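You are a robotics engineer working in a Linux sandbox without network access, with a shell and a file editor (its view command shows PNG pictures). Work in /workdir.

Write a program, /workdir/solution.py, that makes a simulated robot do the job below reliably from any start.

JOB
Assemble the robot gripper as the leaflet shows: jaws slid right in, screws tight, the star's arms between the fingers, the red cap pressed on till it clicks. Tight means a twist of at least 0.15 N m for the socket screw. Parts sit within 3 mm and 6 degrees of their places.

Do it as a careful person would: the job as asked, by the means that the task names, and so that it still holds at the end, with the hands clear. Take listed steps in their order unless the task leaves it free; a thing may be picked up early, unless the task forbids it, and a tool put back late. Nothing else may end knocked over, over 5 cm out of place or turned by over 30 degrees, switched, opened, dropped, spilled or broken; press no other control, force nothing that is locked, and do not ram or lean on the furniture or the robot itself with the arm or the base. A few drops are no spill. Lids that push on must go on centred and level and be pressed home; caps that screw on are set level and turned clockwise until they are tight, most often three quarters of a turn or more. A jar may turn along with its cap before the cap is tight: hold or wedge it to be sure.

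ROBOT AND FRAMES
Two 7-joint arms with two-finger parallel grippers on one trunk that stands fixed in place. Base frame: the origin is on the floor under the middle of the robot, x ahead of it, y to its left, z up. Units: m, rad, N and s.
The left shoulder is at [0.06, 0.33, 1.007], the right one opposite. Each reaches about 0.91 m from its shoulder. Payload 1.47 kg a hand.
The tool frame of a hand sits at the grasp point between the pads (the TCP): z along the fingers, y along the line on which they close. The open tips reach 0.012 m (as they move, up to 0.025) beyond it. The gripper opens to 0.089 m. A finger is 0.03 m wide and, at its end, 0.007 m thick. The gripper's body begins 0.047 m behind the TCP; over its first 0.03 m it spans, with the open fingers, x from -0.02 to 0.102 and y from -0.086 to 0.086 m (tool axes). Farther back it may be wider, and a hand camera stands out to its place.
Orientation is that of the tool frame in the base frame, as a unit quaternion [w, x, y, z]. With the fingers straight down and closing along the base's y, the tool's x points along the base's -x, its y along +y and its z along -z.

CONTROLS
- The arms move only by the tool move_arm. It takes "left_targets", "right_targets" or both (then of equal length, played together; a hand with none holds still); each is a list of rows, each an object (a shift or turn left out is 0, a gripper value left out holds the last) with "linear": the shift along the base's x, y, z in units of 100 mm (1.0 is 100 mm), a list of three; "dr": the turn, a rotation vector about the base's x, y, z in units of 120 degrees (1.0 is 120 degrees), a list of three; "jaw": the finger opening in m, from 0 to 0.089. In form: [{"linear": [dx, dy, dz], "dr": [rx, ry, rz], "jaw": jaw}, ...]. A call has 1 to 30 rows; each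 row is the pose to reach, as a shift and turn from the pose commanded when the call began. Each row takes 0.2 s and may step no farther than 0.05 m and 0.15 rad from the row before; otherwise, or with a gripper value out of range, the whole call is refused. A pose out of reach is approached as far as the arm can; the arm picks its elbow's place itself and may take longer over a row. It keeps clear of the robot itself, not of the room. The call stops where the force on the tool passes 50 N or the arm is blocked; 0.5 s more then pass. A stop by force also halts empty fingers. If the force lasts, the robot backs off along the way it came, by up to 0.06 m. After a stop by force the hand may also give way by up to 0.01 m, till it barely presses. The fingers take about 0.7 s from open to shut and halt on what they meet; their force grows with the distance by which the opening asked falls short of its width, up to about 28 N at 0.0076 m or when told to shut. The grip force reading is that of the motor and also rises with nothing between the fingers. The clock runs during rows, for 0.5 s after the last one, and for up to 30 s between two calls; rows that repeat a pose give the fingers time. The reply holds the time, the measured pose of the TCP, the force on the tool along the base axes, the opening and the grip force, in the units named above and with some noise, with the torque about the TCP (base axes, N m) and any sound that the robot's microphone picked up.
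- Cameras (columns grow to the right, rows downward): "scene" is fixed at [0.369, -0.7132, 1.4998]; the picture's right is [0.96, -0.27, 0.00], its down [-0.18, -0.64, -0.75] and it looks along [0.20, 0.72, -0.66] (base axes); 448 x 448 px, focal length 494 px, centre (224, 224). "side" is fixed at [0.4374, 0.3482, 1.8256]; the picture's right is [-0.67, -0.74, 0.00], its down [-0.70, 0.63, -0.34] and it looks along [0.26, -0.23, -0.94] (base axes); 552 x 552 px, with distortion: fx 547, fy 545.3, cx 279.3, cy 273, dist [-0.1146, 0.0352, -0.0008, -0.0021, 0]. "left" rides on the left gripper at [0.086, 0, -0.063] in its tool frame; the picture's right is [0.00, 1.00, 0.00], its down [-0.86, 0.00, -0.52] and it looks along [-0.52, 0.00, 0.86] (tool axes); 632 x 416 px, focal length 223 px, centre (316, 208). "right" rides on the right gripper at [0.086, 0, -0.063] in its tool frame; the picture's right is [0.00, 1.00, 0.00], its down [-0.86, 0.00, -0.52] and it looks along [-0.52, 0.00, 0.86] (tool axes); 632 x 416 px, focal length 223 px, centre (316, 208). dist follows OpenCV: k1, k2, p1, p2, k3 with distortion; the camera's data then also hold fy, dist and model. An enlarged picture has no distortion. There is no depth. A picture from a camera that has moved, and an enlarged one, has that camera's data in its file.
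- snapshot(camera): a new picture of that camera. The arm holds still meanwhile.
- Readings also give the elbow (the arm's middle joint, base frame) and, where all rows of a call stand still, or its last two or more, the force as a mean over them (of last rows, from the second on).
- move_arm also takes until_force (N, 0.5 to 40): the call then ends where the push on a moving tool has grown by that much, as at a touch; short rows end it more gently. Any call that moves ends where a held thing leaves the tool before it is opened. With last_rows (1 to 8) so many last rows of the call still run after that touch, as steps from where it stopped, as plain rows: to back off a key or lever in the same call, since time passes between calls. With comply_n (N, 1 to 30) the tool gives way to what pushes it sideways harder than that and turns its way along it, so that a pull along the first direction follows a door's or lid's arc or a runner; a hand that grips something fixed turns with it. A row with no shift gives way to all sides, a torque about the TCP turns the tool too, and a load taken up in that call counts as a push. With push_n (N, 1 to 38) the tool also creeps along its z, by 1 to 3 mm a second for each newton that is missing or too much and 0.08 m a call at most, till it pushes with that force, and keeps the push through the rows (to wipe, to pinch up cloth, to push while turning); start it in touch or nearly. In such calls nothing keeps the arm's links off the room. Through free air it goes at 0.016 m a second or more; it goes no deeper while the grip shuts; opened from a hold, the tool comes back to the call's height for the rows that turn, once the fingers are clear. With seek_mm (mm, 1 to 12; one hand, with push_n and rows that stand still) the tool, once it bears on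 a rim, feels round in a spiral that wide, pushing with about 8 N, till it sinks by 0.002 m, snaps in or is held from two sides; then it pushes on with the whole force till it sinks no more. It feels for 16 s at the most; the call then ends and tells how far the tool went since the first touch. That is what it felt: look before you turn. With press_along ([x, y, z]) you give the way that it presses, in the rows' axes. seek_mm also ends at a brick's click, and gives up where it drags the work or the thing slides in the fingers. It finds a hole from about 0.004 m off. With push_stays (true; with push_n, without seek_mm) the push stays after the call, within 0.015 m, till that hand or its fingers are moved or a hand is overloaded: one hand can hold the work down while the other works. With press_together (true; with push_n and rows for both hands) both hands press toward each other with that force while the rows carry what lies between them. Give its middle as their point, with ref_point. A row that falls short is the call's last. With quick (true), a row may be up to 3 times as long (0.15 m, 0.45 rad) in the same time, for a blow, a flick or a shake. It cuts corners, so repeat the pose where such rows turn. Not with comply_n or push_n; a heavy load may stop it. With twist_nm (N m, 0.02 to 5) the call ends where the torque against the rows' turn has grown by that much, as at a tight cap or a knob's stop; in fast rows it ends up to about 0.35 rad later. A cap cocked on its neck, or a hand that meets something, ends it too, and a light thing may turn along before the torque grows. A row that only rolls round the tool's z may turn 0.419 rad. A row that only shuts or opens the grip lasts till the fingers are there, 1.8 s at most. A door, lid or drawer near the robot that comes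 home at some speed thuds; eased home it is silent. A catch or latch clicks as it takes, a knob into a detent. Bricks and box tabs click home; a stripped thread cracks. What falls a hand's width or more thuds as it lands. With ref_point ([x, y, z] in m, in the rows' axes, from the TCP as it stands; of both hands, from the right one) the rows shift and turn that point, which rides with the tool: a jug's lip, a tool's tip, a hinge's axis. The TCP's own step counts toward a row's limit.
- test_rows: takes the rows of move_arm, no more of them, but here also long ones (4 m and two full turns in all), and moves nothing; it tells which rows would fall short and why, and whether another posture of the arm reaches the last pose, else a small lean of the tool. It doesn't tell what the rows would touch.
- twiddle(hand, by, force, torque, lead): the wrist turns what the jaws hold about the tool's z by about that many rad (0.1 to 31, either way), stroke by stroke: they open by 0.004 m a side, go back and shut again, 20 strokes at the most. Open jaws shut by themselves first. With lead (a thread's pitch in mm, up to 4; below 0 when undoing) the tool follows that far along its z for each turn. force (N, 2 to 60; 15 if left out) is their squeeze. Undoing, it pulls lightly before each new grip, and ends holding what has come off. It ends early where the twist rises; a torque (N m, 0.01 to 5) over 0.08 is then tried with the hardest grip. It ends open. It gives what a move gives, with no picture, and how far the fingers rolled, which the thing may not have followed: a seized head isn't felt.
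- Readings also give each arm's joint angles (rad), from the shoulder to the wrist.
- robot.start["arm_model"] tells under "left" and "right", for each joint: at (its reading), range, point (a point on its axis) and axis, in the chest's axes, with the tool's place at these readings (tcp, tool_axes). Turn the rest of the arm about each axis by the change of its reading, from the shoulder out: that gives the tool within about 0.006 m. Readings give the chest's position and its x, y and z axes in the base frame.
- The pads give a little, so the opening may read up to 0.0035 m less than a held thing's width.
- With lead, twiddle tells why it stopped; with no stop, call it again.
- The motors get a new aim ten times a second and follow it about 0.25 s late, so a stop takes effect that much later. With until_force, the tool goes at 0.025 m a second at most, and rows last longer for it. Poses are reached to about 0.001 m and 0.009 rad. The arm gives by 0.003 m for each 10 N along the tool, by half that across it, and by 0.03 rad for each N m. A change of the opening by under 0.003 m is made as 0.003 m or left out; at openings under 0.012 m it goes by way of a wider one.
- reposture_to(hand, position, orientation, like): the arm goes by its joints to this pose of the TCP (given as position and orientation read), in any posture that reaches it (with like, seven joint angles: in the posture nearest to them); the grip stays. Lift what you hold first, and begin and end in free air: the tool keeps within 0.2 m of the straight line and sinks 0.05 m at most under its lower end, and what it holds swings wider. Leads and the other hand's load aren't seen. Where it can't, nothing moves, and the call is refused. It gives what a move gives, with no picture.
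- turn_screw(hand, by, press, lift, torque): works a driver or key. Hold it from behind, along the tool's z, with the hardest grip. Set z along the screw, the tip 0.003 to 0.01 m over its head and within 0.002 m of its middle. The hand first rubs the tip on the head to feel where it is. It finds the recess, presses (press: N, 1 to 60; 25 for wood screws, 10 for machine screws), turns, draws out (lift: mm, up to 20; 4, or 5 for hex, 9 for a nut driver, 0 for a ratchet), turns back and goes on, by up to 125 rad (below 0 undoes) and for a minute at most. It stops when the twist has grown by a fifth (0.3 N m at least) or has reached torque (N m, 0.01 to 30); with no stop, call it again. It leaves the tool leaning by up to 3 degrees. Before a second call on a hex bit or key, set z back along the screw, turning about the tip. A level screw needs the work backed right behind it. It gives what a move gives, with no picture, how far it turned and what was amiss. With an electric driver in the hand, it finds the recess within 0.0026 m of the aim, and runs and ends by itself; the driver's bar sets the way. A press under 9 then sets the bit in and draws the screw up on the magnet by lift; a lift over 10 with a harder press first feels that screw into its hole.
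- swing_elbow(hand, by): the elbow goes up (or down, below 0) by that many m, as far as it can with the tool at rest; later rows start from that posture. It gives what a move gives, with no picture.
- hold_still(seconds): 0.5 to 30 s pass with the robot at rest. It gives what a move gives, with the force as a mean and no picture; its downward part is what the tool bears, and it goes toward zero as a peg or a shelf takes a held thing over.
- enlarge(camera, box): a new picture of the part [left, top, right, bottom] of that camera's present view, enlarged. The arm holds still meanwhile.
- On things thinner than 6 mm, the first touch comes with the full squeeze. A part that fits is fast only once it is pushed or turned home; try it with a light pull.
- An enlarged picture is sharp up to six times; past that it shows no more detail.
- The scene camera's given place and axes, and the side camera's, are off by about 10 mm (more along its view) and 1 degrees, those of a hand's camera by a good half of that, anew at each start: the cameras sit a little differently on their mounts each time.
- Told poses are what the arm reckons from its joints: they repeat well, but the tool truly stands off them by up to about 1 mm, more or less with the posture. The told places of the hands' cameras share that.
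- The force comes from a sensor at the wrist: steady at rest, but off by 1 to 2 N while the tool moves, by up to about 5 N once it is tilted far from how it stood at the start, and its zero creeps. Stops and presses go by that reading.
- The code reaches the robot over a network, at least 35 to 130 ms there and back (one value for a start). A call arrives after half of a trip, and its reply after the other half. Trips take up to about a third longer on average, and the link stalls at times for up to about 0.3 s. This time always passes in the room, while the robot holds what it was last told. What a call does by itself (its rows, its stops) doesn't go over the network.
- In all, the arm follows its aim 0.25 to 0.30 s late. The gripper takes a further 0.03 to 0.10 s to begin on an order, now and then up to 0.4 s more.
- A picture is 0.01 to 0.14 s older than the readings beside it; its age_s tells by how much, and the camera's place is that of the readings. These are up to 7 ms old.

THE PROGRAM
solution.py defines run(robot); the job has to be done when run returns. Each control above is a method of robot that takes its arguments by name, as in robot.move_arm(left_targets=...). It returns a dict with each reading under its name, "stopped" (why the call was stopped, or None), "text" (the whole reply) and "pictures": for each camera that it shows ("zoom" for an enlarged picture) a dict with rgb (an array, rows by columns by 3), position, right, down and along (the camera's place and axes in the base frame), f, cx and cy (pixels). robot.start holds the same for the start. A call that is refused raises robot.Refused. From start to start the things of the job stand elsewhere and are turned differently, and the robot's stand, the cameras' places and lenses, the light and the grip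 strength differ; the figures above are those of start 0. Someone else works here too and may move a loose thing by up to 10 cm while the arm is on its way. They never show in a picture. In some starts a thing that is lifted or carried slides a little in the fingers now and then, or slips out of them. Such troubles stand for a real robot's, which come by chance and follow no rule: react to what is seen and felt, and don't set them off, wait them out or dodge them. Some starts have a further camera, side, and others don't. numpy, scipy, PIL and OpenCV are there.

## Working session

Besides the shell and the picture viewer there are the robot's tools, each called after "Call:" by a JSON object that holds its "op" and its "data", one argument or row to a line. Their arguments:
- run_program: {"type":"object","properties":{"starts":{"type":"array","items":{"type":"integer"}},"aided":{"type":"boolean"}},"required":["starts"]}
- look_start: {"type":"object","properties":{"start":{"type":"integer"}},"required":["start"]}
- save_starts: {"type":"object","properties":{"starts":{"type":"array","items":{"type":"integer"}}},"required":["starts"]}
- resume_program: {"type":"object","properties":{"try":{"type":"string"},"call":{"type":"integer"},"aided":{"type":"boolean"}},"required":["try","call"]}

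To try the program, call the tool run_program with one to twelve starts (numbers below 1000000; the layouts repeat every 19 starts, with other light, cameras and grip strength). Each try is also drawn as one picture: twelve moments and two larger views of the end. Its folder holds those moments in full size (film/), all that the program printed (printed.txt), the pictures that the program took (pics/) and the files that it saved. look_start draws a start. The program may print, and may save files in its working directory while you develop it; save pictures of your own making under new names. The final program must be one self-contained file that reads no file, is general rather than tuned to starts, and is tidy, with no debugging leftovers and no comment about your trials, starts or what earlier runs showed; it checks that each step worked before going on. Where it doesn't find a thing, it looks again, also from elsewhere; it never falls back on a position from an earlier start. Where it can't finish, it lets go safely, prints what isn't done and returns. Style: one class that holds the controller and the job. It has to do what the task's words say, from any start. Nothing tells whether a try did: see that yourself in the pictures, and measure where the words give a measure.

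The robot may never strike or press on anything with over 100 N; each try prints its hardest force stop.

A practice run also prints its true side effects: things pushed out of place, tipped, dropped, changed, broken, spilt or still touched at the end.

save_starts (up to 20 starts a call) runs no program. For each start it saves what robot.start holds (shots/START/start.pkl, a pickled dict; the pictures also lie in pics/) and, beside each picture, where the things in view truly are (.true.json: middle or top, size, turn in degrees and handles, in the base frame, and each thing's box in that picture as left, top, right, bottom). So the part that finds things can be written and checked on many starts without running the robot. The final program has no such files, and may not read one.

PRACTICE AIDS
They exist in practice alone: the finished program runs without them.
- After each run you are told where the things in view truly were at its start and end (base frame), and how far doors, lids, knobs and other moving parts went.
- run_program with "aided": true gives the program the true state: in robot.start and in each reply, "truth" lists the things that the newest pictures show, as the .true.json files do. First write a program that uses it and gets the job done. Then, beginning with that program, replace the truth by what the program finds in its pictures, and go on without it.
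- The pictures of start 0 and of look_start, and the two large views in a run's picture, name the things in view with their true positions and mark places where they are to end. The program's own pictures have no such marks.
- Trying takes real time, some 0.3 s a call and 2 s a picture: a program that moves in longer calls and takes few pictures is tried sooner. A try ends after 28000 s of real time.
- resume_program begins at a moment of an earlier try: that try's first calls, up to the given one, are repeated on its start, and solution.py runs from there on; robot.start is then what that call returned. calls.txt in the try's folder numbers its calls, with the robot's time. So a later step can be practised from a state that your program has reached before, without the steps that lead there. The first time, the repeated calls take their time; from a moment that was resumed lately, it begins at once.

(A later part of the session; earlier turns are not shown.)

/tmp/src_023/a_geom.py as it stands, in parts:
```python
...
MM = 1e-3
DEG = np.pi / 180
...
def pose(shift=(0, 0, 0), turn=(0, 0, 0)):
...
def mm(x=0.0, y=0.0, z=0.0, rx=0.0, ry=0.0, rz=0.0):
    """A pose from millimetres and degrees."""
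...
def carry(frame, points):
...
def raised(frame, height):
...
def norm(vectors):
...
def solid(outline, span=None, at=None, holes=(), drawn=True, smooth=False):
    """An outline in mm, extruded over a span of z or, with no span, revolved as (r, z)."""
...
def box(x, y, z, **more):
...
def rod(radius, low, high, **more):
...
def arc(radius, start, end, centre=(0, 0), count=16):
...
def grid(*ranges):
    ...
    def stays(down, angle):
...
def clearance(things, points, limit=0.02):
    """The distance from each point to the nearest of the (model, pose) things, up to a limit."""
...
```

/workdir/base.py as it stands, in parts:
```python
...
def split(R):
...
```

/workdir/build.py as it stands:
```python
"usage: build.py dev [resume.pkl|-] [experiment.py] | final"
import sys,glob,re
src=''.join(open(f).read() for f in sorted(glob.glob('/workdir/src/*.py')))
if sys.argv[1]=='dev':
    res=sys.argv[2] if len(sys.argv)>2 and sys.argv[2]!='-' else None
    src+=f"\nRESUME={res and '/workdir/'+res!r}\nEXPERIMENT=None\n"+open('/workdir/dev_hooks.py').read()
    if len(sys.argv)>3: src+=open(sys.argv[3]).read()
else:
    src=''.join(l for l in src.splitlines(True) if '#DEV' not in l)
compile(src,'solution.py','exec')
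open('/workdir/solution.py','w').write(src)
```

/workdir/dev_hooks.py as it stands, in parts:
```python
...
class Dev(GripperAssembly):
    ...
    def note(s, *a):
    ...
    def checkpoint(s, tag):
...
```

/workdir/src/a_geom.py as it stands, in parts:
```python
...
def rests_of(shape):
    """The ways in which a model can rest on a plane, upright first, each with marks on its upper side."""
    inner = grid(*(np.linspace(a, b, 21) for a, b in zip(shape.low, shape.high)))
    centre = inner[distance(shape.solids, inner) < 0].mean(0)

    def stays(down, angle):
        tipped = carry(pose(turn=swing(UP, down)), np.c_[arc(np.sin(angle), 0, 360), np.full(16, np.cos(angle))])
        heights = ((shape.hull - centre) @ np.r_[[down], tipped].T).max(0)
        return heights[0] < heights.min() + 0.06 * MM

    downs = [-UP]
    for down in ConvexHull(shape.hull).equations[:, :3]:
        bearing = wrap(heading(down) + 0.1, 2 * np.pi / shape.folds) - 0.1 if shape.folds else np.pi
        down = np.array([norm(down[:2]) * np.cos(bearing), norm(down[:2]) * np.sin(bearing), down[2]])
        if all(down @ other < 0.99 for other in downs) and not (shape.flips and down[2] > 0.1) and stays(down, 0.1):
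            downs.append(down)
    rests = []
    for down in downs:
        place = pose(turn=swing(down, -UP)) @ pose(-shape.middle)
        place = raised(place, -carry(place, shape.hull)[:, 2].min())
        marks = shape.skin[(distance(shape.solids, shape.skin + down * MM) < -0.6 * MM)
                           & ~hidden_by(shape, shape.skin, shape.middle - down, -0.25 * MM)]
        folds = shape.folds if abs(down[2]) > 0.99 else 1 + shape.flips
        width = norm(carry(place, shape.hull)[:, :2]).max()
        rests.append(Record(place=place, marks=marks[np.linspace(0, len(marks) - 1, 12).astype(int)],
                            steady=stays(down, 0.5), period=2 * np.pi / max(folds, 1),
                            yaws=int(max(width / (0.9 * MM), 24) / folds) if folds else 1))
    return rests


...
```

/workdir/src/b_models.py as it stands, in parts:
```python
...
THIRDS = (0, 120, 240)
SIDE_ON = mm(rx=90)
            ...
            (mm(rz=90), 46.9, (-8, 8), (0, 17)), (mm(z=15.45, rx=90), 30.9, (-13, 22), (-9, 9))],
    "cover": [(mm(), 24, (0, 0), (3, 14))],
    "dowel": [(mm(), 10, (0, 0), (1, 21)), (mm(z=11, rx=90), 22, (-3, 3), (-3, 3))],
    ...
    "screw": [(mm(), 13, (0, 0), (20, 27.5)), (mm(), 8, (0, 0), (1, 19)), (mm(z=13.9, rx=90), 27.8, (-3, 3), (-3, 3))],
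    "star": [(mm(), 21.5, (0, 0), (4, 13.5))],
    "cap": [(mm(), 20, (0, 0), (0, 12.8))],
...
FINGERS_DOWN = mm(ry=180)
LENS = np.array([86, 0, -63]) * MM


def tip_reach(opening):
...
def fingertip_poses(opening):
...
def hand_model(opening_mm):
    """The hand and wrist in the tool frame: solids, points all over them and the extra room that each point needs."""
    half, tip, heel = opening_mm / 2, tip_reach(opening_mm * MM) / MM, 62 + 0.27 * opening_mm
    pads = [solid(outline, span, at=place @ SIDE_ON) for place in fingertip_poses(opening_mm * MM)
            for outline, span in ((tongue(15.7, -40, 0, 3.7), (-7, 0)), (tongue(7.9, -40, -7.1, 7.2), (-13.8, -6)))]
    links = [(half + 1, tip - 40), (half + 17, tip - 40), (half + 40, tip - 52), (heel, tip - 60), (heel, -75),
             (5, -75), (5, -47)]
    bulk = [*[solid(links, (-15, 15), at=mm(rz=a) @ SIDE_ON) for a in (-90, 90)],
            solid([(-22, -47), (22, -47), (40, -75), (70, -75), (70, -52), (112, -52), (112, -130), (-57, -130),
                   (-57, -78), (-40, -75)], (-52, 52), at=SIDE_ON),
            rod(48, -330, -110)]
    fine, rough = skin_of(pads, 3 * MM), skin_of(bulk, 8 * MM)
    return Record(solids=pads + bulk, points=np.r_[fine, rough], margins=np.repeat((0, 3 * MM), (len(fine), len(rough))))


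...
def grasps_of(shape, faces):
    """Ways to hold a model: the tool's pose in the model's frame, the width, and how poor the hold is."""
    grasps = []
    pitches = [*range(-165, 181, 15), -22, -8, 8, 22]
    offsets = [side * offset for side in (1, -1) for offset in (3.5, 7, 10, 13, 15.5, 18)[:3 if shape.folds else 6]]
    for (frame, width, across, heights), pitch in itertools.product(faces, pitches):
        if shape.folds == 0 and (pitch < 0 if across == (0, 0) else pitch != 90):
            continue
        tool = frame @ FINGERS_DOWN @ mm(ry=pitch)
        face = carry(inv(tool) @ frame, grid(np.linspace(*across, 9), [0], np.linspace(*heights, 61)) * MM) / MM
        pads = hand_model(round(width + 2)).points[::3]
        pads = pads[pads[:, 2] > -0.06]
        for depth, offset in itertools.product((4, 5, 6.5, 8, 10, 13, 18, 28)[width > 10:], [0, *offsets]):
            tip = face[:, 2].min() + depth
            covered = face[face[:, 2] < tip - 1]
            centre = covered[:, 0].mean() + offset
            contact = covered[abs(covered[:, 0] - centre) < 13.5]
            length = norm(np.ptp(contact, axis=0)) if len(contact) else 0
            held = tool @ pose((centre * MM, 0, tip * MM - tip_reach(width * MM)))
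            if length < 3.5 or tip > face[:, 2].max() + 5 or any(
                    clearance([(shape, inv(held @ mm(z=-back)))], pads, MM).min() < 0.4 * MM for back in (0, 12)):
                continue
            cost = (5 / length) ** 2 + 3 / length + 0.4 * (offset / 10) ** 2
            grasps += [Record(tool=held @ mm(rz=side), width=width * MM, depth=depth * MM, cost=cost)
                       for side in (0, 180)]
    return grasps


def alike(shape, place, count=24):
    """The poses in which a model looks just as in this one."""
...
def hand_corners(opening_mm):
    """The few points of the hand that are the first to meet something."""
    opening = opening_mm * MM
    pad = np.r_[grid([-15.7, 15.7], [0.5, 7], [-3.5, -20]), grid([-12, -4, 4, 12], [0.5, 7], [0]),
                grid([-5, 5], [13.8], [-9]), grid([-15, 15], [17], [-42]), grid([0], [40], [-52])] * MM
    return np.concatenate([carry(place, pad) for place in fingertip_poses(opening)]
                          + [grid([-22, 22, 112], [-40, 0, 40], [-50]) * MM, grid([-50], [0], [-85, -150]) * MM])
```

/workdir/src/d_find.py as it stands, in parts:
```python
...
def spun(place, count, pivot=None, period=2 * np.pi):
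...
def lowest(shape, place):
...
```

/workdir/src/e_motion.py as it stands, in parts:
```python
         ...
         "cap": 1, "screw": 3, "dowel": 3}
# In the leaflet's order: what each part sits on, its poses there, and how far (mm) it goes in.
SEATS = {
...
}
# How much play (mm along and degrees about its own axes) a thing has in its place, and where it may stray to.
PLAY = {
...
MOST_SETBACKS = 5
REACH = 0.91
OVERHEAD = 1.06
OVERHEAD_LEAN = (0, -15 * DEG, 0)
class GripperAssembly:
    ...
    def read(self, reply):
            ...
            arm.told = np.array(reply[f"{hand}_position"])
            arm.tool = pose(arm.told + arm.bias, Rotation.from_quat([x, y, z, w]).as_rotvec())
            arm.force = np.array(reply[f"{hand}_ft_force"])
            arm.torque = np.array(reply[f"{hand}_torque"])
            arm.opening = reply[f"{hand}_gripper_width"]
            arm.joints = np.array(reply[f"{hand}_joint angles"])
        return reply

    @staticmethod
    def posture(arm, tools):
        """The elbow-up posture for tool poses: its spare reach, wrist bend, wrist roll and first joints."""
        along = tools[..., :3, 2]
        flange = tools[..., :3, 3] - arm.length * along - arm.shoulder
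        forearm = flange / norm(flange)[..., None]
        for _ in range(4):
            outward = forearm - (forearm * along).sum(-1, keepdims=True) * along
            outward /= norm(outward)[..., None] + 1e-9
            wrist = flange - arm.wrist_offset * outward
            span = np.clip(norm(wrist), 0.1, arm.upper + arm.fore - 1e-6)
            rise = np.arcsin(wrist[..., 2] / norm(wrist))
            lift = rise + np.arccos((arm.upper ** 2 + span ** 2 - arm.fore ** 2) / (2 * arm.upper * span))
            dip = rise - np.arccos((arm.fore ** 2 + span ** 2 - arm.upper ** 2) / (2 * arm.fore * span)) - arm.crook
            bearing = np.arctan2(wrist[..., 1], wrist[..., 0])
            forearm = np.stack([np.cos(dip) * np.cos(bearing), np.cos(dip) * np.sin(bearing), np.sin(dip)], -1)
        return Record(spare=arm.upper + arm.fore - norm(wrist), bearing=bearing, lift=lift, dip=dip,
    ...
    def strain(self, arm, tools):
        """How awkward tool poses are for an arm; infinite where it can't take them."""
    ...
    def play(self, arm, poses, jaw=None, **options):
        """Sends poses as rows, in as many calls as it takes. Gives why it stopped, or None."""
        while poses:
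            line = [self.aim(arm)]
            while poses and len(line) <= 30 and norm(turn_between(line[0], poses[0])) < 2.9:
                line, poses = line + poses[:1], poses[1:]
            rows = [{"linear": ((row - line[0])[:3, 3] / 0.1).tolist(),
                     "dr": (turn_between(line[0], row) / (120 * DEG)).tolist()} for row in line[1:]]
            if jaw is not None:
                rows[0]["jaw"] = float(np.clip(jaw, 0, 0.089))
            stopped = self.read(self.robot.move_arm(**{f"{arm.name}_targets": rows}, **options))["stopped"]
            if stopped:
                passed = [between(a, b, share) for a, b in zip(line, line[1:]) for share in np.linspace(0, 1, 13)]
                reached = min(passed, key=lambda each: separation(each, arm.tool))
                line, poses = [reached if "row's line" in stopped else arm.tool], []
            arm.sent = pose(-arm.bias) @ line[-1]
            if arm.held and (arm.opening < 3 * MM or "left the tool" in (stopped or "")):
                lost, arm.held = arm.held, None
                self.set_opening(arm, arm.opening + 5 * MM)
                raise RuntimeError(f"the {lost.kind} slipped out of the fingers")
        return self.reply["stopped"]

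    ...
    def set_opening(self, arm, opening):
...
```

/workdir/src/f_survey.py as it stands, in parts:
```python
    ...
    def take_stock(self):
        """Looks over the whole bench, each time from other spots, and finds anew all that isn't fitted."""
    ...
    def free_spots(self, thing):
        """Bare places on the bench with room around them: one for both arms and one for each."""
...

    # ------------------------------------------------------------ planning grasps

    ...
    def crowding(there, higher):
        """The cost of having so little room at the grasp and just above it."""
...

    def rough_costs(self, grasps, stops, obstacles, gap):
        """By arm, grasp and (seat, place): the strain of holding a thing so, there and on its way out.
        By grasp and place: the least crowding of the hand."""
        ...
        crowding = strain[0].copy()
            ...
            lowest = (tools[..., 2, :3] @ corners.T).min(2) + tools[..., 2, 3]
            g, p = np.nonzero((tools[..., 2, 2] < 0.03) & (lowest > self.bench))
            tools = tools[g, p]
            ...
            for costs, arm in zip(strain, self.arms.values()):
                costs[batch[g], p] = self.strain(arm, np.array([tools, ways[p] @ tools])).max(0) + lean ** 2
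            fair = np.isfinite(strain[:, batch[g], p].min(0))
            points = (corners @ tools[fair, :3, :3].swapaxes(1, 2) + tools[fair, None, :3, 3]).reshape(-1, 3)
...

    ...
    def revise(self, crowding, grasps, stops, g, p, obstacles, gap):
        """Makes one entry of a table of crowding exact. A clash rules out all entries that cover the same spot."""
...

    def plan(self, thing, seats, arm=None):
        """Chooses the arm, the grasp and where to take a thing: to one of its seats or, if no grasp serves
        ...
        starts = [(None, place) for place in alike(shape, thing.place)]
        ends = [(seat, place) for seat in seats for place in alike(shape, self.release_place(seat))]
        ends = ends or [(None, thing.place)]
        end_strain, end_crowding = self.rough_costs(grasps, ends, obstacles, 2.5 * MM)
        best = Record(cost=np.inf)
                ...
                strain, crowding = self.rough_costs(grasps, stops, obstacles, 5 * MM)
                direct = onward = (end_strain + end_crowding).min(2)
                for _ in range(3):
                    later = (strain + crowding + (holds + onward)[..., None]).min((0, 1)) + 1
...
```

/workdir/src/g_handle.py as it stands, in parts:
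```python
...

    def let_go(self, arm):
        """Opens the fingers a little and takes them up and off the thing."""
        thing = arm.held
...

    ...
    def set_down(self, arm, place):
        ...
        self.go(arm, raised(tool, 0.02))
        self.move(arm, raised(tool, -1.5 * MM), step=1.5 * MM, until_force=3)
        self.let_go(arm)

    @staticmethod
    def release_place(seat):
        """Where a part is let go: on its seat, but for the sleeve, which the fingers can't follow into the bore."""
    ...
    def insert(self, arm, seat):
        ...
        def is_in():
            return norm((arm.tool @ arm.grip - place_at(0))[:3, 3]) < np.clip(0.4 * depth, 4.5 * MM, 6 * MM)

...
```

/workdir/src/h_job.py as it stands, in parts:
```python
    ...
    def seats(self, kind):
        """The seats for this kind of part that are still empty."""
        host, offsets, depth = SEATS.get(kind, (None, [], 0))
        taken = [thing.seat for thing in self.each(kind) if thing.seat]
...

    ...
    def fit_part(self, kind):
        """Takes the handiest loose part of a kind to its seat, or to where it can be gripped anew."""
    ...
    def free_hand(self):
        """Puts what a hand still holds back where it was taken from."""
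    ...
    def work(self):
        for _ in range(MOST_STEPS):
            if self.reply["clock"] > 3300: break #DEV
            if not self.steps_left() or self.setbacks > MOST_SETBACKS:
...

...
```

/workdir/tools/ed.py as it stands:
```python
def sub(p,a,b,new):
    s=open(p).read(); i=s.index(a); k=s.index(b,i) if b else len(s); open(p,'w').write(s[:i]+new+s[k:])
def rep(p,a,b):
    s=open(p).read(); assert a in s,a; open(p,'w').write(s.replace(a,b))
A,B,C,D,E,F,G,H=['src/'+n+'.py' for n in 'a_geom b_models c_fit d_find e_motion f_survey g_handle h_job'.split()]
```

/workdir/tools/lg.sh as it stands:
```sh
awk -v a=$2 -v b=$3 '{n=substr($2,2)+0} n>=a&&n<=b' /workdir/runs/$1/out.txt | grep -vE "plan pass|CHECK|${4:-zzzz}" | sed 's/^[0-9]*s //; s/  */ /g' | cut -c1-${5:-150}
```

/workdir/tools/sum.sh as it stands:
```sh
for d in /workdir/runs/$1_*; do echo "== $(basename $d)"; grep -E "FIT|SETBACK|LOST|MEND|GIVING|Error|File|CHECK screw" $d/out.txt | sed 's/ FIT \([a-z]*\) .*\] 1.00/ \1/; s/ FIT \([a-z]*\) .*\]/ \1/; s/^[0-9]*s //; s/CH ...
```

```bash
cd /workdir && cp -r src /tmp/src_024 && cat > /tmp/e.py <<'EOF'
exec(open('tools/ed.py').read())
sub(B,"            solid([(-22, -47), (22, -47), (40, -75)","    fine, rough","""            solid([(-19.5, -46.5), (27.5, -46.5), (36, -140), (36, -150), (-36, -150), (-36, -140)], (-50, 50),
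                  at=SIDE_ON),
            solid([(73, -77), (97, -62), (108, -83), (35, -125), (35, -112), (77, -86)], (-15, 15), at=SIDE_ON),
            box((-55, -25), (-45, 45), (-116, -79)),
            rod(40, -190, -145),
            rod(ARM_RADIUS / MM, -340, -185)]
""")
rep(B,"LENS = np.array([86, 0, -63]) * MM\n","LENS = np.array([86, 0, -63]) * MM\nARM_RADIUS = 0.085\n")
sub(B,"    return np.concatenate([carry(place, pad) for place",None,"""    bulk = np.r_[grid([-22, 0, 30], [-50, -25, 0, 25, 50], [-44]), grid([-55], [-45, 0, 45], [-79]), [(97, 0, -60)],
                 [(x, y, -185) for x, y in arc(ARM_RADIUS / MM, 0, 315, count=8)]] * MM
    return np.concatenate([carry(place, pad) for place in fingertip_poses(opening)] + [bulk])
""")
rep(B,"""    offsets = [side * offset for side in (1, -1) for offset in (3.5, 7, 10, 13, 15.5, 18)[:3 if shape.folds else 6]]
""","""    offsets = (3.5, 7, 10, 13, 15.5, 18, 21, 24)[:{0: 6, 1: 8}.get(shape.folds, 3)]
    offsets = [0] + [side * offset for side in (1, -1) for offset in offsets]
""")
rep(B,"itertools.product((4, 5, 6.5, 8, 10, 13, 18, 28)[width > 10:], [0, *offsets])","itertools.product((4, 5, 6.5, 8, 10, 13, 15.5, 18, 22, 28)[width > 10:], offsets)")
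rep(F,"(tools[..., 2, 2] < 0.03) & (lowest > self.bench)","(tools[..., 2, 2] < -np.cos(MOST_LEAN)) & (lowest > self.bench)")
rep(F,"""                costs[batch[g], p] = self.strain(arm, np.array([tools, ways[p] @ tools])).max(0) + lean ** 2
""","""                cost = self.strain(arm, np.array([tools, ways[p] @ tools])).max(0) + lean ** 2
                costs[batch[g], p] = np.where(self.forearm_clear(arm, tools, obstacles), cost, np.inf)
""")
rep(F,"    def rough_costs(","""    @staticmethod
    def forearm_clear(arm, tools, obstacles):
        \"\"\"For which tool poses the forearm, which comes down as the hand leans, passes over the things.\"\"\"
        flange = tools[:, :3, 3] - arm.length * tools[:, :3, 2]
        back = (arm.shoulder - flange) * (1, 1, 0)
        back /= norm(back)[:, None]
        return np.all([clearance(obstacles, flange + back * way, ARM_RADIUS) >= ARM_RADIUS for way in (0.09, 0.18)], 0)

    def rough_costs(""")
rep(E,"REACH = 0.91\n","MOST_LEAN = 62 * DEG\nREACH = 0.91\n")
rep(F,"    def plan(self, thing","""    def proven(self, costs, crowding, grasps, stops, obstacles, gap):
        \"\"\"A table of crowding that holds only exact entries, one for each of the most promising grasps.\"\"\"
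        exact = np.full_like(crowding, np.inf)
        for _ in range(150):
            done = np.isfinite(exact).any(1, keepdims=True)
            open_costs = np.where(done, np.inf, costs + crowding)
            g, p = np.unravel_index(open_costs.argmin(), exact.shape)
            if np.isinf(open_costs[g, p]) or done.sum() >= 40:
                break
            self.revise(crowding, grasps, stops, g, p, obstacles, gap)
            exact[g, p] = crowding[g, p]
        return exact

    def plan(self, thing""")
rep(F,"""                direct = onward = (end_strain + end_crowding).min(2)
""","""                sure = self.proven(holds[:, None] + end_strain.min(0), end_crowding, grasps, ends, obstacles, 2.5 * MM)
                direct = onward = (end_strain + sure).min(2)
""")
sub(E,"# In the leaflet's order","# How much play",'''# In the leaflet's order: what each part sits on, its poses there, how far (mm) it goes in and how much of that
# way it may be left to slide by itself.
SEATS = {
    "sleeve": ("body", [mm(z=40)], 45, 6),
    "piston": ("body", [mm(z=40)], 45, 15),
    "jaw": ("body", [mm(rz=a) @ mm(38.5, 0, 66) for a in THIRDS], 48, 6),
    "cover": ("piston", [mm(z=45)], 66, 31),
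    "dowel": ("jaw", [mm(14.5, 0, 19)], 12, 7.5),
    "finger": ("jaw", [mm(5.5, 0, 30.9)], 10, 5),
    "screw": ("finger", [mm(-10.5, 0, -0.9)], 14, 8),
    "key": ("holder", [mm(z=4, rz=90)], 45, 15),
    "star": ("piston", [mm(z=88, rz=60)], 23, 13),
    "cap": ("piston", [mm(z=102)], 9, 4.5),
}
''')
rep(G,"< np.clip(0.4 * depth, 4.5 * MM, 6 * MM)","< SEATS[seat.kind][3] * MM")
rep(H,"host, offsets, depth = SEATS.get(kind, (None, [], 0))","host, offsets, depth, _ = SEATS.get(kind, (None, [], 0, 0))")
rep(H,'["clock"] > 3300','["clock"] > 6000')
EOF
python3 /tmp/e.py && python3 build.py dev && cat tools/off.py && time python3 t1.py
```

```text
import glob,pickle,sys,time
sys.path.insert(0,'tools')
from show import sheet,gamma
exec(''.join(open(f).read() for f in sorted(glob.glob('src/*.py'))))
np.set_printoptions(precision=3,suppress=True,linewidth=200)
class Off(GripperAssembly):
    def note(s,*a): print(*a)
    def show(s,*a): pass
def job(n=0):
    return Off(Record(start=pickle.load(open(f'shots/{n}/start.pkl','rb'))))
state 262
212 626
[(array([ 0.926, -0.069,  0.739]), -5, array([0.262, 0.431, 0.275]))]
(20, 22, np.float64(0.4)) 0.7 [0.4 inf] inf [0.715 0.047 0.89 ] [0.735 0.051 0.854]
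(20, 22, np.float64(-0.4)) 0.9 [0.6 inf] inf [0.711 0.047 0.889] [0.735 0.051 0.854]
(20, 30, np.float64(0.5)) 1.8 [1.2 inf] inf [0.709 0.047 0.885] [0.734 0.051 0.855]
(20, 30, np.float64(-0.5)) 1.9 [1.3 inf] inf [0.712 0.047 0.887] [0.734 0.051 0.855]
(20, 22, np.float64(0.4)) 2.0 [0.5 inf] 0.7854189416298956 [0.713 0.045 0.893] [0.743 0.051 0.859]
(20, 45, np.float64(0.7)) 2.5 [inf 1.8] inf [0.708 0.051 0.885] [0.727 0.051 0.852]
(20, 45, np.float64(-0.7)) 2.5 [inf 1.8] inf [0.711 0.047 0.873] [0.727 0.051 0.852]
(20, 22, np.float64(0.4)) 2.6 [0.5 inf] 0.7344032537411357 [0.714 0.043 0.887] [0.741 0.051 0.86 ]
(20, 60, np.float64(-0.9)) 3.2 [3.5 2.1] inf [0.665 0.066 0.798] [0.722 0.051 0.851]
(20, 22, np.float64(0.4)) 3.3 [0.6 inf] 0.34025139218899836 [0.709 0.047 0.896] [0.745 0.051 0.86 ]
(20, 22, np.float64(0.4)) 3.3 [0.6 inf] 0.34879068970460103 [0.716 0.043 0.888] [0.743 0.051 0.861]
(20, 60, np.float64(0.9)) 3.3 [3.6 2.2] inf [0.714 0.047 0.859] [0.722 0.051 0.851]
(20, 22, np.float64(-0.4)) 3.3 [0.9 inf] 2.8295815224615204 [0.706 0.047 0.894] [0.745 0.051 0.86 ]
(20, 22, np.float64(-0.4)) 3.4 [0.8 inf] 2.7755335723641634 [0.716 0.047 0.894] [0.743 0.051 0.861]
(20, 30, np.float64(0.5)) 3.8 [0.9 inf] 1.0180898419208972 [0.718 0.047 0.888] [0.76  0.051 0.854]
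(20, 15, np.float64(0.3)) 4.3 [0.6 inf] inf [0.708 0.045 0.89 ] [0.718 0.051 0.852]
(20, 15, np.float64(-0.3)) 4.5 [0.8 inf] inf [0.71  0.047 0.89 ] [0.718 0.051 0.852]
real	0m12.280s
user	0m12.238s
sys	0m0.164s
```

```bash
cd /workdir && time python3 tools/mc.py 5 2>&1 | grep -v "^state"
```

```text
Still running in the background as job /tmp/bash_jobs.1000/9a445f08307f (pid 20364).
```

```bash
cat /tmp/bash_jobs.1000/9a445f08307f/stdout /tmp/bash_jobs.1000/9a445f08307f/stderr; nproc; free -m
```

```text
sleeve 20 bad 1 cost>8 8 t 9.4 [(0.71, 1, 0, 148, 1)]
piston 20 bad 1 cost>8 0 t 7.5 [(0.71, 1, 0, 148, 1)]
jaw 20 bad 2 cost>8 4 t 26.5 [(0.71, 3, 0, 98, -8), (0.71, 4, 0, 137, 35)]
cover 20 bad 20 cost>8 0 t 2.0 [(0.46, 1, 0, 155, 67), (0.46, 1, 0, 111, 109), (0.46, 1, 0, 138, 73), (0.46, 1, 12, 83, -151), (0.46, 1, 0, 99, 5), (0.56, 1, 0, 137, 102), (0.56, 1, 0, 104, 70), (0.56, 1, 0, 97, -168), (0.56, 1, 0, 139, 179), (0.56, 1, 0, 132, 107), (0.66, 1, 0, 146, 13), (0.66, 1, 0, 132, 120)]
dowel 20 bad 5 cost>8 15 t 21.2 [(0.46, 1, 0, 89, 76), (0.56, 1, 12, 60, 120), (0.66, 1, 12, 69, 104), (0.71, 1, 12, 67, 59), (0.71, 1, 12, 66, 105)]
finger 20 bad 3 cost>8 1 t 11.2 [(0.71, 5, 0, 149, -22), (0.71, 3, 0, 159, 26), (0.71, 3, 0, 153, 32)]
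screw 20 bad 8 cost>8 8 t 16.7 [(0.46, 1, 85, 40, -50), (0.46, 1, 12, 68, 153), (0.56, 1, 12, 66, -151), (0.66, 1, 12, 69, 94), (0.66, 1, 12, 63, 31), (0.71, 1, 85, 34, -174), (0.71, 2, 0, 124, -17), (0.71, 1, 12, 66, 105)]
star 20 bad 20 cost>8 0 t 1.0 [(0.46, 1, 0, 165, -19), (0.46, 1, 0, 159, -23), (0.46, 1, 0, 132, 52), (0.46, 1, 0, 143, -13), (0.46, 1, 0, 158, 101), (0.56, 1, 0, 158, -56), (0.56, 1, 0, 116, 11), (0.56, 1, 0, 125, 143), (0.56, 1, 0, 148, -176), (0.56, 1, 0, 138, 172), (0.66, 1, 0, 136, -71), (0.66, 1, 0, 145, -176)]
cap 20 bad 15 cost>8 0 t 7.5 [(0.46, 3, 0, 146, 108), (0.46, 3, 0, 107, -151), (0.46, 3, 0, 153, 108), (0.46, 3, 0, 142, 40), (0.56, 3, 0, 98, -6), (0.56, 1, 0, 120, 27), (0.56, 3, 0, 103, 18), (0.56, 1, 75, 62, 84), (0.66, 3, 85, 46, -58), (0.66, 1, 0, 143, 19), (0.66, 3, 0, 153, -115), (0.66, 3, 12, 78, 56)]

real	17m41.809s
user	34m43.383s
sys	0m13.092s
2
               total        used        free      shared  buff/cache   available
Mem:            3984         365        3490          13         375        3619
Swap:              0           0           0
```

```bash
cd /workdir && cat > /tmp/e.py <<'EOF'
exec(open('tools/ed.py').read())
rep(A,"steady=stays(down, 0.5), period","steady=stays(down, 0.38), flat=stays(down, 1.2), period")
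rep(B,"[:{0: 6, 1: 8}.get(shape.folds, 3)]","[:8 if shape.folds else 6]")
rep(B,'"cover": [(mm(), 24, (0, 0), (3, 14))],','"cover": [(mm(), 24, (0, 0), (3, 14)), (mm(), 45, (0, 0), (-1, 3))],')
rep(B,'"star": [(mm(), 21.5, (0, 0), (4, 13.5))],','"star": [(mm(), 21.5, (0, 0), (4, 13.5)), (mm(), 11.8, (10, 42), (0, 3.6))],')
rep(B,"cost = (5 / length) ** 2 + 3 / length + 0.4 * (offset / 10) ** 2","""lever = norm(carry(tool, contact.mean(0) * MM)[:2] - shape.middle[:2]) / MM
            cost = (5 / length) ** 2 + 3 / length + 0.4 * (offset / 10) ** 2 + 3 * (lever > 18)""")
rep(F,"    # ------------------------------------------------------------ planning grasps","""    def goals(self, thing, seats):
        \"\"\"Where a thing is to go, as (seat, place). A flat one that lies upside down is stood on its edge, so far
        over that it tips the right way up.\"\"\"
        shape = thing.shape
        if shape.rests[0].flat and thing.place[2, 2] < -0.5:
            tipped = [mm(ry=angle) @ pose(-shape.middle) for angle in (-62, 62)]
            return [(None, raised(pose(spot) @ place, -lowest(shape, place))) for spot in self.free_spots(thing)
                    for each in tipped for place in spun(each, 12, np.zeros(3))]
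        return [(seat, place) for seat in seats for place in alike(shape, self.release_place(seat))]

    # ------------------------------------------------------------ planning grasps""")
sub(F,"        ends = [(seat, place) for seat in seats","        end_strain, end_crowding = self.rough","        ends = self.goals(thing, seats) or [(None, thing.place)]\n")
rep(G,'''    def let_go(self, arm):
        """Opens the fingers a little''','''    def let_go(self, arm, wider=5 * MM):
        """Opens the fingers a little''')
rep(G,"""        self.set_opening(arm, arm.opening + 5 * MM)
        rise""","""        self.set_opening(arm, arm.opening + wider)
        rise""")
rep(G,"""step=1.5 * MM, until_force=3)
        self.let_go(arm)""","""step=1.5 * MM, until_force=3)
        tips_over = all(place[2, :3] @ rest.place[2, :3] < 0.8 for rest in arm.held.shape.rests)
        self.let_go(arm, 30 * MM if tips_over else 5 * MM)
        self.stock_known &= not tips_over""")
EOF
python3 /tmp/e.py && python3 build.py dev && grep -n "def spun" -A6 src/*.py; grep -n "def lowest" -A4 src/*.py; cat > t1.py <<'EOF'
exec(open('tools/pl.py').read().split("if __name__")[0])
j=job()
for k in SEATS:
    m=j.models[k]; print(k,[(r.place[2,:3].round(1).tolist(),int(r.steady),int(r.flat)) for r in m.rests])
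EOF
python3 t1.py; time python3 tools/pl.py "[('cover',.56,0,1,0,.15,0),('star',.56,0,1,0,.17,10),('star',.66,0,0,0,.17,10),('cap',.56,0,1,0,.15,0),('cap',.56,0,3,0,.15,0)]"
```

```text
src/d_find.py:69:def spun(place, count, pivot=None, period=2 * np.pi):
src/d_find.py-70-    return [nudged(place, turn=UP * period * k / count, pivot=pivot) for k in range(count)]
src/d_find.py-71-
src/d_find.py-72-
src/d_find.py-73-def spot_body(view, shape):
src/d_find.py-74-    """Searches one view from above for the gripper's body at any height. Gives its pose and the match."""
src/d_find.py-75-    eye, ahead = view.camera[:3, 3], view.camera[:3, 2]
src/d_find.py:114:def lowest(shape, place):
src/d_find.py-115-    return carry(place, shape.hull)[:, 2].min()
src/d_find.py-116-
src/d_find.py-117-
src/d_find.py-118-def fit_loose(views, shape, guess, others):
sleeve [([0.0, 0.0, 1.0], 1, 1), ([1.0, -0.0, 0.0], 1, 0)]
piston [([0.0, 0.0, 1.0], 1, 1), ([1.0, -0.0, -0.2], 1, 1)]
jaw [([0.0, 0.0, 1.0], 1, 1), ([0.0, 0.0, -1.0], 1, 0), ([0.8, -0.0, -0.6], 1, 0), ([-1.0, -0.0, 0.0], 1, 0), ([-0.0, -1.0, -0.2], 1, 1), ([-0.0, 1.0, -0.2], 1, 1), ([1.0, -0.0, 0.0], 1, 0)]
cover [([0.0, 0.0, 1.0], 1, 1), ([0.0, 0.0, -1.0], 1, 1)]
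dowel [([0.0, 0.0, 1.0], 1, 0), ([1.0, -0.0, 0.0], 1, 1)]
finger [([0.0, 0.0, 1.0], 1, 0), ([0.0, 0.0, -1.0], 0, 0), ([-0.0, -1.0, 0.0], 1, 1), ([-0.0, 1.0, 0.0], 1, 1), ([-1.0, -0.0, 0.0], 1, 1), ([0.9, 0.0, -0.4], 1, 1)]
screw [([0.0, 0.0, 1.0], 1, 0), ([1.0, -0.0, 0.1], 1, 1), ([0.0, 0.0, -1.0], 1, 0)]
key [([0.0, 0.0, 1.0], 0, 0), ([0.0, 1.0, 0.1], 1, 1), ([-1.0, 0.0, 0.3], 1, 0), ([-0.0, 0.1, -1.0], 1, 0), ([0.0, 0.4, -0.9], 1, 0), ([0.0, 0.6, -0.8], 0, 1)]
star [([0.0, 0.0, 1.0], 1, 1), ([0.0, 0.0, -1.0], 1, 1)]
cap [([0.0, 0.0, 1.0], 1, 1), ([1.0, -0.0, 0.0], 1, 0), ([0.7, -0.0, -0.7], 0, 0), ([0.0, 0.0, -1.0], 1, 1)]
state 249
  plan pass 0.005 820 0 inf
  plan pass 0.0025 820 0 inf
  plan pass 0.004 820 0 inf
  plan pass 0.002 820 0 inf
there is no way to take hold of the cover
('cover', 0.56, 0, 1, 0, 0.15, 0) 2.4s
state 871
  plan pass 0.005 1002 0 inf
  plan pass 0.0025 1002 0 inf
  plan pass 0.004 1002 0 inf
  plan pass 0.002 1002 0 inf
there is no way to take hold of the star
('star', 0.56, 0, 1, 0, 0.17, 10) 3.2s
state 871
  plan pass 0.005 1002 1 1.7240317352436607
 -> left cost 1.7 hold 0.95 depth 8.0 width 22 gap 5.0 lean 8(cam 0.1) 8(cam 0.1) strain 0.14 0.07 crowd 0.12 0.09 to piston [-0. -0.  1.]
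('star', 0.66, 0, 0, 0, 0.17, 10) 1.7s
state 891
  plan pass 0.005 1338 5 3.540161859989166
 -> right cost 3.5 hold 0.93 depth 10.0 width 20 gap 5.0 lean 60(cam 0.9) 30(cam -0.5) strain 0.41 0.06 crowd 0.13 0.33 to piston [0. 0. 1.]
('cap', 0.56, 0, 1, 0, 0.15, 0) 2.9s
state 891
  plan pass 0.005 1338 0 inf
  plan pass 0.0025 1338 0 inf
  plan pass 0.004 1338 6 6.775195129323979
  plan pass 0.002 1338 0 6.775195129323979
 -> left cost 6.8 hold 2.11 depth 5.0 width 20 gap 4.0 lean 30(cam -0.5) 60(cam 0.9) strain 0.02 0.27 crowd 0.49 0.23 to None [ 1. -0.  0.]
('cap', 0.56, 0, 3, 0, 0.15, 0) 2.4s
real	0m18.473s
user	0m20.981s
sys	0m0.256s
```

```bash
cd /workdir && cat > /tmp/e.py <<'EOF'
exec(open('tools/ed.py').read())
rep(A,"steady=stays(down, 0.38), flat=stays(down, 1.2), period","steady=stays(down, 0.38), period")
sub(F,"    def goals(","        return [(seat, place) for seat in seats",'''    def goals(self, thing, seats):
        """Where a thing is to go, as (seat, place). A flat one that lies upside down is let go on its edge just
        over the bench, turned so far that it tips the right way up."""
        shape = thing.shape
        if shape.high[2] < 0.7 * shape.radius and thing.place[2, 2] < -0.5:
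            tipped = [mm(ry=angle) @ pose(-shape.middle) for angle in (-66, 66)]
            return [(None, raised(pose(spot) @ place, 0.02 - lowest(shape, place))) for spot in self.free_spots(thing)
                    for each in tipped for place in spun(each, 12, np.zeros(3))]
''')
EOF
python3 /tmp/e.py && python3 build.py dev; time python3 tools/pl.py "[('cover',.56,0,1,0,.15,0),('cover',.66,0,1,0,-.2,0),('star',.56,0,1,0,.17,10),('star',.56,0,1,0,.17,70)]"
```

```text
state 249
  plan pass 0.005 820 3 inf
  plan pass 0.0025 820 3 inf
  plan pass 0.004 820 3 inf
  plan pass 0.002 820 5 inf
there is no way to take hold of the cover
('cover', 0.56, 0, 1, 0, 0.15, 0) 2.7s
state 249
  plan pass 0.005 820 15 5.4679194470644
 -> right cost 5.5 hold 2.36 depth 6.5 width 45 gap 5.0 lean 60(cam 0.9) 54(cam -0.8) strain 0.19 0.05 crowd 0.44 0.14 to None [0.9 0.  0.4]
('cover', 0.66, 0, 1, 0, -0.2, 0) 1.1s
state 871
  plan pass 0.005 1002 1 5.731031661399452
 -> left cost 5.7 hold 3.03 depth 8.0 width 12 gap 5.0 lean 60(cam 0.9) 54(cam -0.8) strain 0.19 0.03 crowd 0.09 0.09 to None [-0.9  0.   0.4]
('star', 0.56, 0, 1, 0, 0.17, 10) 1.9s
state 871
  plan pass 0.005 1002 1 4.579279044651573
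 -> left cost 4.6 hold 1.88 depth 28.0 width 12 gap 5.0 lean 60(cam 0.9) 54(cam -0.8) strain 0.19 0.03 crowd 0.09 0.09 to None [0.9 0.  0.4]
('star', 0.56, 0, 1, 0, 0.17, 70) 2.3s
real	0m12.291s
user	0m12.830s
sys	0m0.162s
```

```bash
cd /workdir && cat > /tmp/e.py <<'EOF'
exec(open('tools/ed.py').read())
sub(B,"            lever = norm(","            grasps += [","""            cost = (5 / length) ** 2 + 3 / length + 0.4 * (offset / 10) ** 2 + 1.5 * (np.ptp(heights) < 5)
""")
EOF
python3 /tmp/e.py; sh tools/sum.sh 024 700; cat > e1.py <<'EOF'
def EXPERIMENT(j):
    def goals(thing, seats):
        shape = thing.shape
        tipped = [mm(ry=angle) @ pose(-shape.middle) for angle in (-105, 105)]
        return [(None, raised(pose(spot) @ place, 0.02 - lowest(shape, place))) for spot in j.free_spots(thing) for each in tipped for place in spun(each, 12, np.zeros(3))]
    j.goals = goals
    for kind in ('cover', 'star'):
        try: j.fit_part(kind)
        except RuntimeError as e: j.note('ERR', e); j.free_hand()
    del j.goals
    j.take_stock(); j.checkpoint('a')
    for kind in ('cover', 'star'):
        if j.each(kind)[0].place[2, 2] < 0:
            try: j.fit_part(kind)
            except RuntimeError as e: j.note('ERR', e); j.free_hand()
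    j.take_stock(); j.checkpoint('b')
    j.fit_part('cover')
EOF
```

```text
== 024_start11
#53 sleeve;#77 piston;#95 jaw;#113 jaw;#132 jaw;#139 SETBACK the jaw is not where it was ;#176 jaw;#195 cover;#214 dowel;#232 dowel;#250 dowel;#263 SETBACK the dowel slipped out of the fingers ;#318 dowel -0.0000;#330 SETBACK the dowel slipped out of the fingers ;#382 dowel 0.0000;#399 dowel;#411 SETBACK the dowel slipped out of the fingers ;#467 dowel -0.0000;#483 dowel;#504 SETBACK the dowel sits askew in the fingers ;#547 dowel;#566 finger;#585 finger;#604 finger;#616 SETBACK the finger slipped out of the fingers ;#653 finger -0.0000;#680 screw;#705 screw;#724 screw;#742 screw;#932 T;#1288 T;#1357 T;#1576 T;#1592 star;#1611 cap;

== 024_start12
#83 sleeve;#121 piston;#139 jaw;#157 jaw;#177 jaw;#197 cover;#217 dowel;#237 dowel;#285 SETBACK the dowel does not go in ;#332 dowel;#351 dowel;#372 finger;#391 finger;#410 finger;#429 screw;#455 screw;#473 screw;#609 T;#711 T;#829 T;#845 star;#864 cap;

== 024_start14
#53 sleeve;#74 piston;#93 jaw;#111 jaw;#132 jaw;#150 cover;#170 dowel;#190 dowel;#208 dowel;#226 finger;#244 finger;#257 SETBACK the finger slipped out of the fingers ;#289 finger;#307 finger;#325 finger;#346 screw;#364 screw;#382 screw;#513 T;#638 T;#762 T;#778 star;#790 SETBACK the star slipped out of the fingers ;#823 star;#843 cap;

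== 024_start3
#67 sleeve;#87 piston;#105 jaw;#123 jaw;#142 jaw;#160 cover;#197 dowel;#215 dowel;#233 dowel 0.0000;#251 dowel -0.0007;#269 SETBACK the left hand met something ;#325 MEND jaw [1.9 -0.4 0.0 -6.0];#343 dowel 0.0000;#360 dowel -0.0004;#376 dowel;#395 finger;#415 finger;#433 finger;#454 screw;#472 screw;#492 screw;#624 T;#726 T;#827 T;#842 star;#862 cap;

== 024_start4
#53 sleeve;#99 piston;#117 jaw;#128 SETBACK the jaw slipped out of the fingers ;#163 jaw;#182 jaw;#194 SETBACK the jaw slipped out of the fingers ;#225 jaw;#245 jaw;#262 jaw;#278 jaw;#294 jaw;#312 jaw;#324 SETBACK the jaw slipped out of the fingers ;#383 jaw;#400 jaw;#417 jaw;#433 jaw;#450 jaw;#467 jaw;#483 jaw;#500 jaw;#517 jaw;#533 jaw;#550 jaw;#567 jaw;#583 jaw;#600 jaw;#617 jaw;#633 jaw;#650 jaw;#667 jaw;#684 jaw;#701 jaw;#717 jaw;#734 jaw;#751 jaw;#767 jaw;#784 jaw;#801 jaw;#817 jaw;#834 jaw;#851 jaw;#867 jaw;#884 jaw;#901 jaw;#918 jaw;#935 jaw;#952 jaw;#969 jaw;#986 jaw;#1003 jaw;#1019 jaw;#1036 jaw;#1052 SETBACK the jaw slipped out of the fingers ;#1098 jaw;#1114 jaw;#1130 jaw;#1142 S

== 024_start6
#75 sleeve;#94 piston;#113 jaw;#124 SETBACK the jaw slipped out of the fingers ;#187 jaw;#205 jaw;#223 jaw;#234 SETBACK the jaw slipped out of the fingers ;#291 jaw;#310 cover;#329 dowel;#348 dowel;#367 dowel;#387 finger;#406 finger;#427 finger;#445 screw;#463 screw;#482 screw 0.13;#499 screw 0.13;#640 T;#741 T;#845 T;#860 star;#879 cap;
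```

```bash
cd /workdir && python3 build.py dev runs/024_start12/state_197.pkl e1.py
```

```text
(no output)
```

Call:
{"op": "resume_program", "data": {
  "try": "024_start12",
  "call": 197
}}

```text
start 12: the program crashed; ended at 430 s after 0 calls; force stops 0; side effects: none; picture: runs/026_start12/film.png
truly, at the start (base frame, m): bronze guide sleeve middle [0.743, 0.316, 0.752], turned 122.0 degrees; piston middle [0.699, 0.148, 0.796], turned -111.0 degrees; blue chip cover middle [0.721, 0.008, 0.748], turned 130.0 degrees; black base jaw middle [0.482, 0.055, 0.755], turned 3.0 degrees; dowel pin middle [0.555, 0.052, 0.751], turned -32.0 degrees; aluminium finger middle [0.623, 0.153, 0.771], turned 24.0 degrees; black base jaw middle [0.5, 0.118, 0.755], turned 147.0 degrees; dowel pin middle [0.669, -0.324, 0.751], turned -125.0 degrees; aluminium finger middle [0.645, 0.084, 0.771], turned 148.0 degrees; black base jaw middle [0.537, 0.257, 0.755], turned -85.0 degrees; dowel pin middle [0.622, -0.117, 0.763], turned -81.0 degrees; aluminium finger middle [0.615, 0.28, 0.771], turned 10.0 degrees; brass pusher star middle [0.599, -0.432, 0.747], turned -121.0 degrees; socket screw middle [0.515, -0.255, 0.758], turned -90.0 degrees; socket screw middle [0.515, -0.295, 0.758], turned -90.0 degrees; socket screw middle [0.515, -0.335, 0.758], turned -90.0 degrees
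truly, at the end (base frame, m): bronze guide sleeve middle [0.61, -0.05, 0.792], turned 87.0 degrees; piston middle [0.61, -0.05, 0.835], turned -125.0 degrees; blue chip cover middle [0.721, 0.008, 0.748], turned 130.0 degrees; black base jaw middle [0.648, -0.05, 0.821], turned -1.0 degrees; dowel pin middle [0.555, 0.052, 0.751], turned -32.0 degrees; aluminium finger middle [0.623, 0.153, 0.771], turned 24.0 degrees; black base jaw middle [0.591, -0.084, 0.821], turned -120.0 degrees; dowel pin middle [0.669, -0.324, 0.751], turned -125.0 degrees; aluminium finger middle [0.645, 0.084, 0.771], turned 148.0 degrees; black base jaw middle [0.59, -0.017, 0.821], turned 120.0 degrees; dowel pin middle [0.622, -0.117, 0.763], turned -81.0 degrees; aluminium finger middle [0.615, 0.28, 0.771], turned 10.0 degrees; brass pusher star middle [0.599, -0.432, 0.747], turned -121.0 degrees; socket screw middle [0.515, -0.255, 0.758], turned -90.0 degrees; socket screw middle [0.515, -0.295, 0.758], turned -90.0 degrees; socket screw middle [0.515, -0.335, 0.758], turned -90.0 degrees
Traceback (most recent call last):
  File "solution.py", line 2302, in run
    j = make(robot)
  File "solution.py", line 2286, in make
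    st = pickle.load(open(RESUME, 'rb')); [q.update(rgb=np.zeros(q['rgb'], np.uint8)) for q in st['start']['pictures'].values() if isinstance(q['rgb'], tuple)]; p.n = int(RESUME.split('_')[-1][:-4])
                     ~~~~^^^^^^^^^^^^^^
FileNotFoundError: [Errno 2] No such file or directory: '/workdir/runs/024_start12/state_197.pkl'
```

```bash
cd /workdir && ls runs/024_start12/state_* | tr '\n' ' '; ls runs/024_start14/state_* | tr '\n' ' '; df -h . | tail -1; du -sh runs
```

```text
runs/024_start12/state_121.pkl runs/024_start12/state_139.pkl runs/024_start12/state_157.pkl runs/024_start12/state_176.pkl runs/024_start12/state_195.pkl runs/024_start12/state_217.pkl runs/024_start12/state_237.pkl runs/024_start12/state_332.pkl runs/024_start12/state_351.pkl runs/024_start12/state_372.pkl runs/024_start12/state_391.pkl runs/024_start12/state_410.pkl runs/024_start12/state_429.pkl runs/024_start12/state_453.pkl runs/024_start12/state_473.pkl runs/024_start12/state_492.pkl runs/024_start12/state_609.pkl runs/024_start12/state_711.pkl runs/024_start12/state_82.pkl runs/024_start12/state_829.pkl runs/024_start12/state_845.pkl runs/024_start12/state_864.pkl runs/024_start12/state_885.pkl runs/024_start12/state_891.pkl runs/024_start14/state_111.pkl runs/024_start14/state_130.pkl runs/024_start14/state_150.pkl runs/024_start14/state_169.pkl runs/024_start14/state_188.pkl runs/024_start14/state_208.pkl runs/024_start14/state_226.pkl runs/024_start14/state_244.pkl runs/024_start14/state_289.pkl runs/024_start14/state_307.pkl runs/024_start14/state_324.pkl runs/024_start14/state_344.pkl runs/024_start14/state_364.pkl runs/024_start14/state_382.pkl runs/024_start14/state_401.pkl runs/024_start14/state_513.pkl runs/024_start14/state_53.pkl runs/024_start14/state_638.pkl runs/024_start14/state_72.pkl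 runs/024_start14/state_762.pkl runs/024_start14/state_778.pkl runs/024_start14/state_822.pkl runs/024_start14/state_843.pkl runs/024_start14/state_864.pkl runs/024_start14/state_870.pkl runs/024_start14/state_93.pkl /dev/vda        252G  7.6G   74G  10% /
6.1G	runs
```

```bash
cd /workdir && python3 build.py dev runs/024_start14/state_130.pkl e1.py
```

```text
(no output)
```

Call:
{"op": "resume_program", "data": {
  "try": "024_start14",
  "call": 130
}}

```text
start 14: the program ran to its end; ended at 515 s after 111 calls; force stops 0; side effects: none; picture: runs/027_start14/film.png
truly, at the start (base frame, m): bronze guide sleeve middle [0.541, 0.222, 0.752], turned 73.0 degrees; piston middle [0.702, 0.216, 0.796], turned 27.0 degrees; blue chip cover middle [0.815, -0.148, 0.748], turned -43.0 degrees; black base jaw middle [0.576, 0.012, 0.755], turned 35.0 degrees; dowel pin middle [0.486, 0.034, 0.751], turned 140.0 degrees; aluminium finger middle [0.614, 0.103, 0.771], turned 19.0 degrees; black base jaw middle [0.519, 0.114, 0.755], turned 148.0 degrees; dowel pin middle [0.777, -0.28, 0.751], turned 135.0 degrees; aluminium finger middle [0.678, 0.131, 0.771], turned 115.0 degrees; black base jaw middle [0.535, 0.297, 0.755], turned -101.0 degrees; dowel pin middle [0.501, -0.362, 0.751], turned 131.0 degrees; aluminium finger middle [0.775, 0.254, 0.771], turned -102.0 degrees; brass pusher star middle [0.703, -0.495, 0.747], turned -105.0 degrees; socket screw middle [0.565, -0.305, 0.758], turned -90.0 degrees; socket screw middle [0.565, -0.345, 0.758], turned -90.0 degrees; socket screw middle [0.565, -0.385, 0.758], turned -90.0 degrees
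truly, at the end (base frame, m): bronze guide sleeve middle [0.661, -0.1, 0.792], turned 79.0 degrees; piston middle [0.661, -0.1, 0.835], turned 69.0 degrees; blue chip cover middle [0.66, -0.1, 0.832], turned 102.0 degrees; black base jaw middle [0.576, 0.012, 0.755], turned 35.0 degrees; dowel pin middle [0.486, 0.034, 0.751], turned 140.0 degrees; aluminium finger middle [0.614, 0.103, 0.771], turned 19.0 degrees; black base jaw middle [0.641, -0.133, 0.821], turned -120.0 degrees; dowel pin middle [0.777, -0.28, 0.751], turned 135.0 degrees; aluminium finger middle [0.678, 0.131, 0.771], turned 115.0 degrees; black base jaw middle [0.641, -0.067, 0.821], turned 121.0 degrees; dowel pin middle [0.501, -0.362, 0.751], turned 131.0 degrees; aluminium finger middle [0.775, 0.254, 0.771], turned -102.0 degrees; brass pusher star middle [0.675, -0.359, 0.747], turned -121.0 degrees; socket screw middle [0.565, -0.305, 0.758], turned -90.0 degrees; socket screw middle [0.565, -0.345, 0.758], turned -90.0 degrees; socket screw middle [0.565, -0.385, 0.758], turned -90.0 degrees
```

```bash
cd /workdir; sh tools/lg.sh 027_start14 0 999 "way|found [^cs]|found sc"
```

```text
#131 FIT cover [0.816 -0.149 0.741] 1.00
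#135 inspect cover [-0.5 1.9 0.0] 0.74 6.43
#135 sunk -1.20 0.0000
#135 plan right 6.58 0.0080 0.91 15.00 True
#138 before [-0.51 0.27 0.07 -0.00 -0.00 0.00] 0.72
#140 closed 0.0237 0.0240 [0.2 0.1 3.2] [0.8 0.0 -1.1 0.1 -0.1 -0.1]
#144 grip [0.34 0.50 0.11 -0.11 0.57 -0.04] 0.75 0.75 0.0237
#148 FIT star [0.716 -0.498 0.741] 1.00
#152 inspect star [-1.1 0.9 -1.6] 0.76 0.0679
#152 sunk -0.27 0.0000
#152 plan right 3.67 0.0050 1.18 60.00 True
#155 before [0.58 -0.09 0.62 0.13 0.00 -0.07] 0.74
#157 closed 0.0221 0.0215 [0.2 -0.4 2.0] [0.57 0.19 -0.63 0.19 -0.05 -0.03]
#161 grip [-0.11 0.73 0.04 -0.22 -0.02 -0.21] 0.68 0.68 0.0221
#190 found star 0.80 0.80 [0.666 -0.353 0.749] 1.00
#190 found cover 0.83 0.83 [0.508 -0.060 0.739] 1.00
#190 found cap 0.98 0.98 [0.738 -0.225 0.741] 1.00
#216 found star 0.82 0.82 [0.666 -0.353 0.748] 1.00
#216 found cover 0.90 0.90 [0.508 -0.059 0.740] 1.00
#216 found cap 0.99 0.99 [0.738 -0.226 0.740] 1.00
#216 FIT cover [0.508 -0.059 0.740] 1.00
#220 inspect cover [-0.87 0.53 -0.53] 0.77 0.27
#220 sunk 0.18 0.0000
#220 plan right 2.51 0.0080 0.95 30.00 False
#223 before [-0.77 -0.60 0.55 -0.00 0.00 -0.00] 0.74
#225 closed 0.0237 0.0240 [0.0 -0.3 3.4] [-0.5 -0.3 -1.0 -0.4 0.0 -0.0]
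#228 grip [0.12 -0.55 0.07 -0.06 0.88 -0.17] 0.61 0.61 0.0237
#229 bearings [-0.4 -1.2 1.4] 0.75 [-0.05 0.32 -0.55]
#229 locate piston [0.48 0.42 0.24 -0.54 0.36 0.00] 0.60 
#231 insert True [0.3 -0.8 43.0 -0.1 -0.3 0.1] [0.00 0.10 -0.20] 
#232 grip [-0.20 0.00 0.24 -0.05 0.16 0.04] 0.63 0.63 0.0237
#234 grip [-0.13 -0.22 0.38 0.28 -0.24 -0.21] 0.71 0.71 0.0237
#235 bearings [0.19 -0.06 0.08] 0.73 [-0.464 -0.867 0.889]
#235 locate piston [0.17 0.16 0.08 0.13 -0.08 0.00] 0.61 
#238 insert False [-0.17 0.22 -0.14 0.21 0.11 -0.00] [-0.2 -0.6 2.6] 
#241 locate cover [-0.46 -0.47 -0.22 0.00 -0.00 0.00] 0.77 
```

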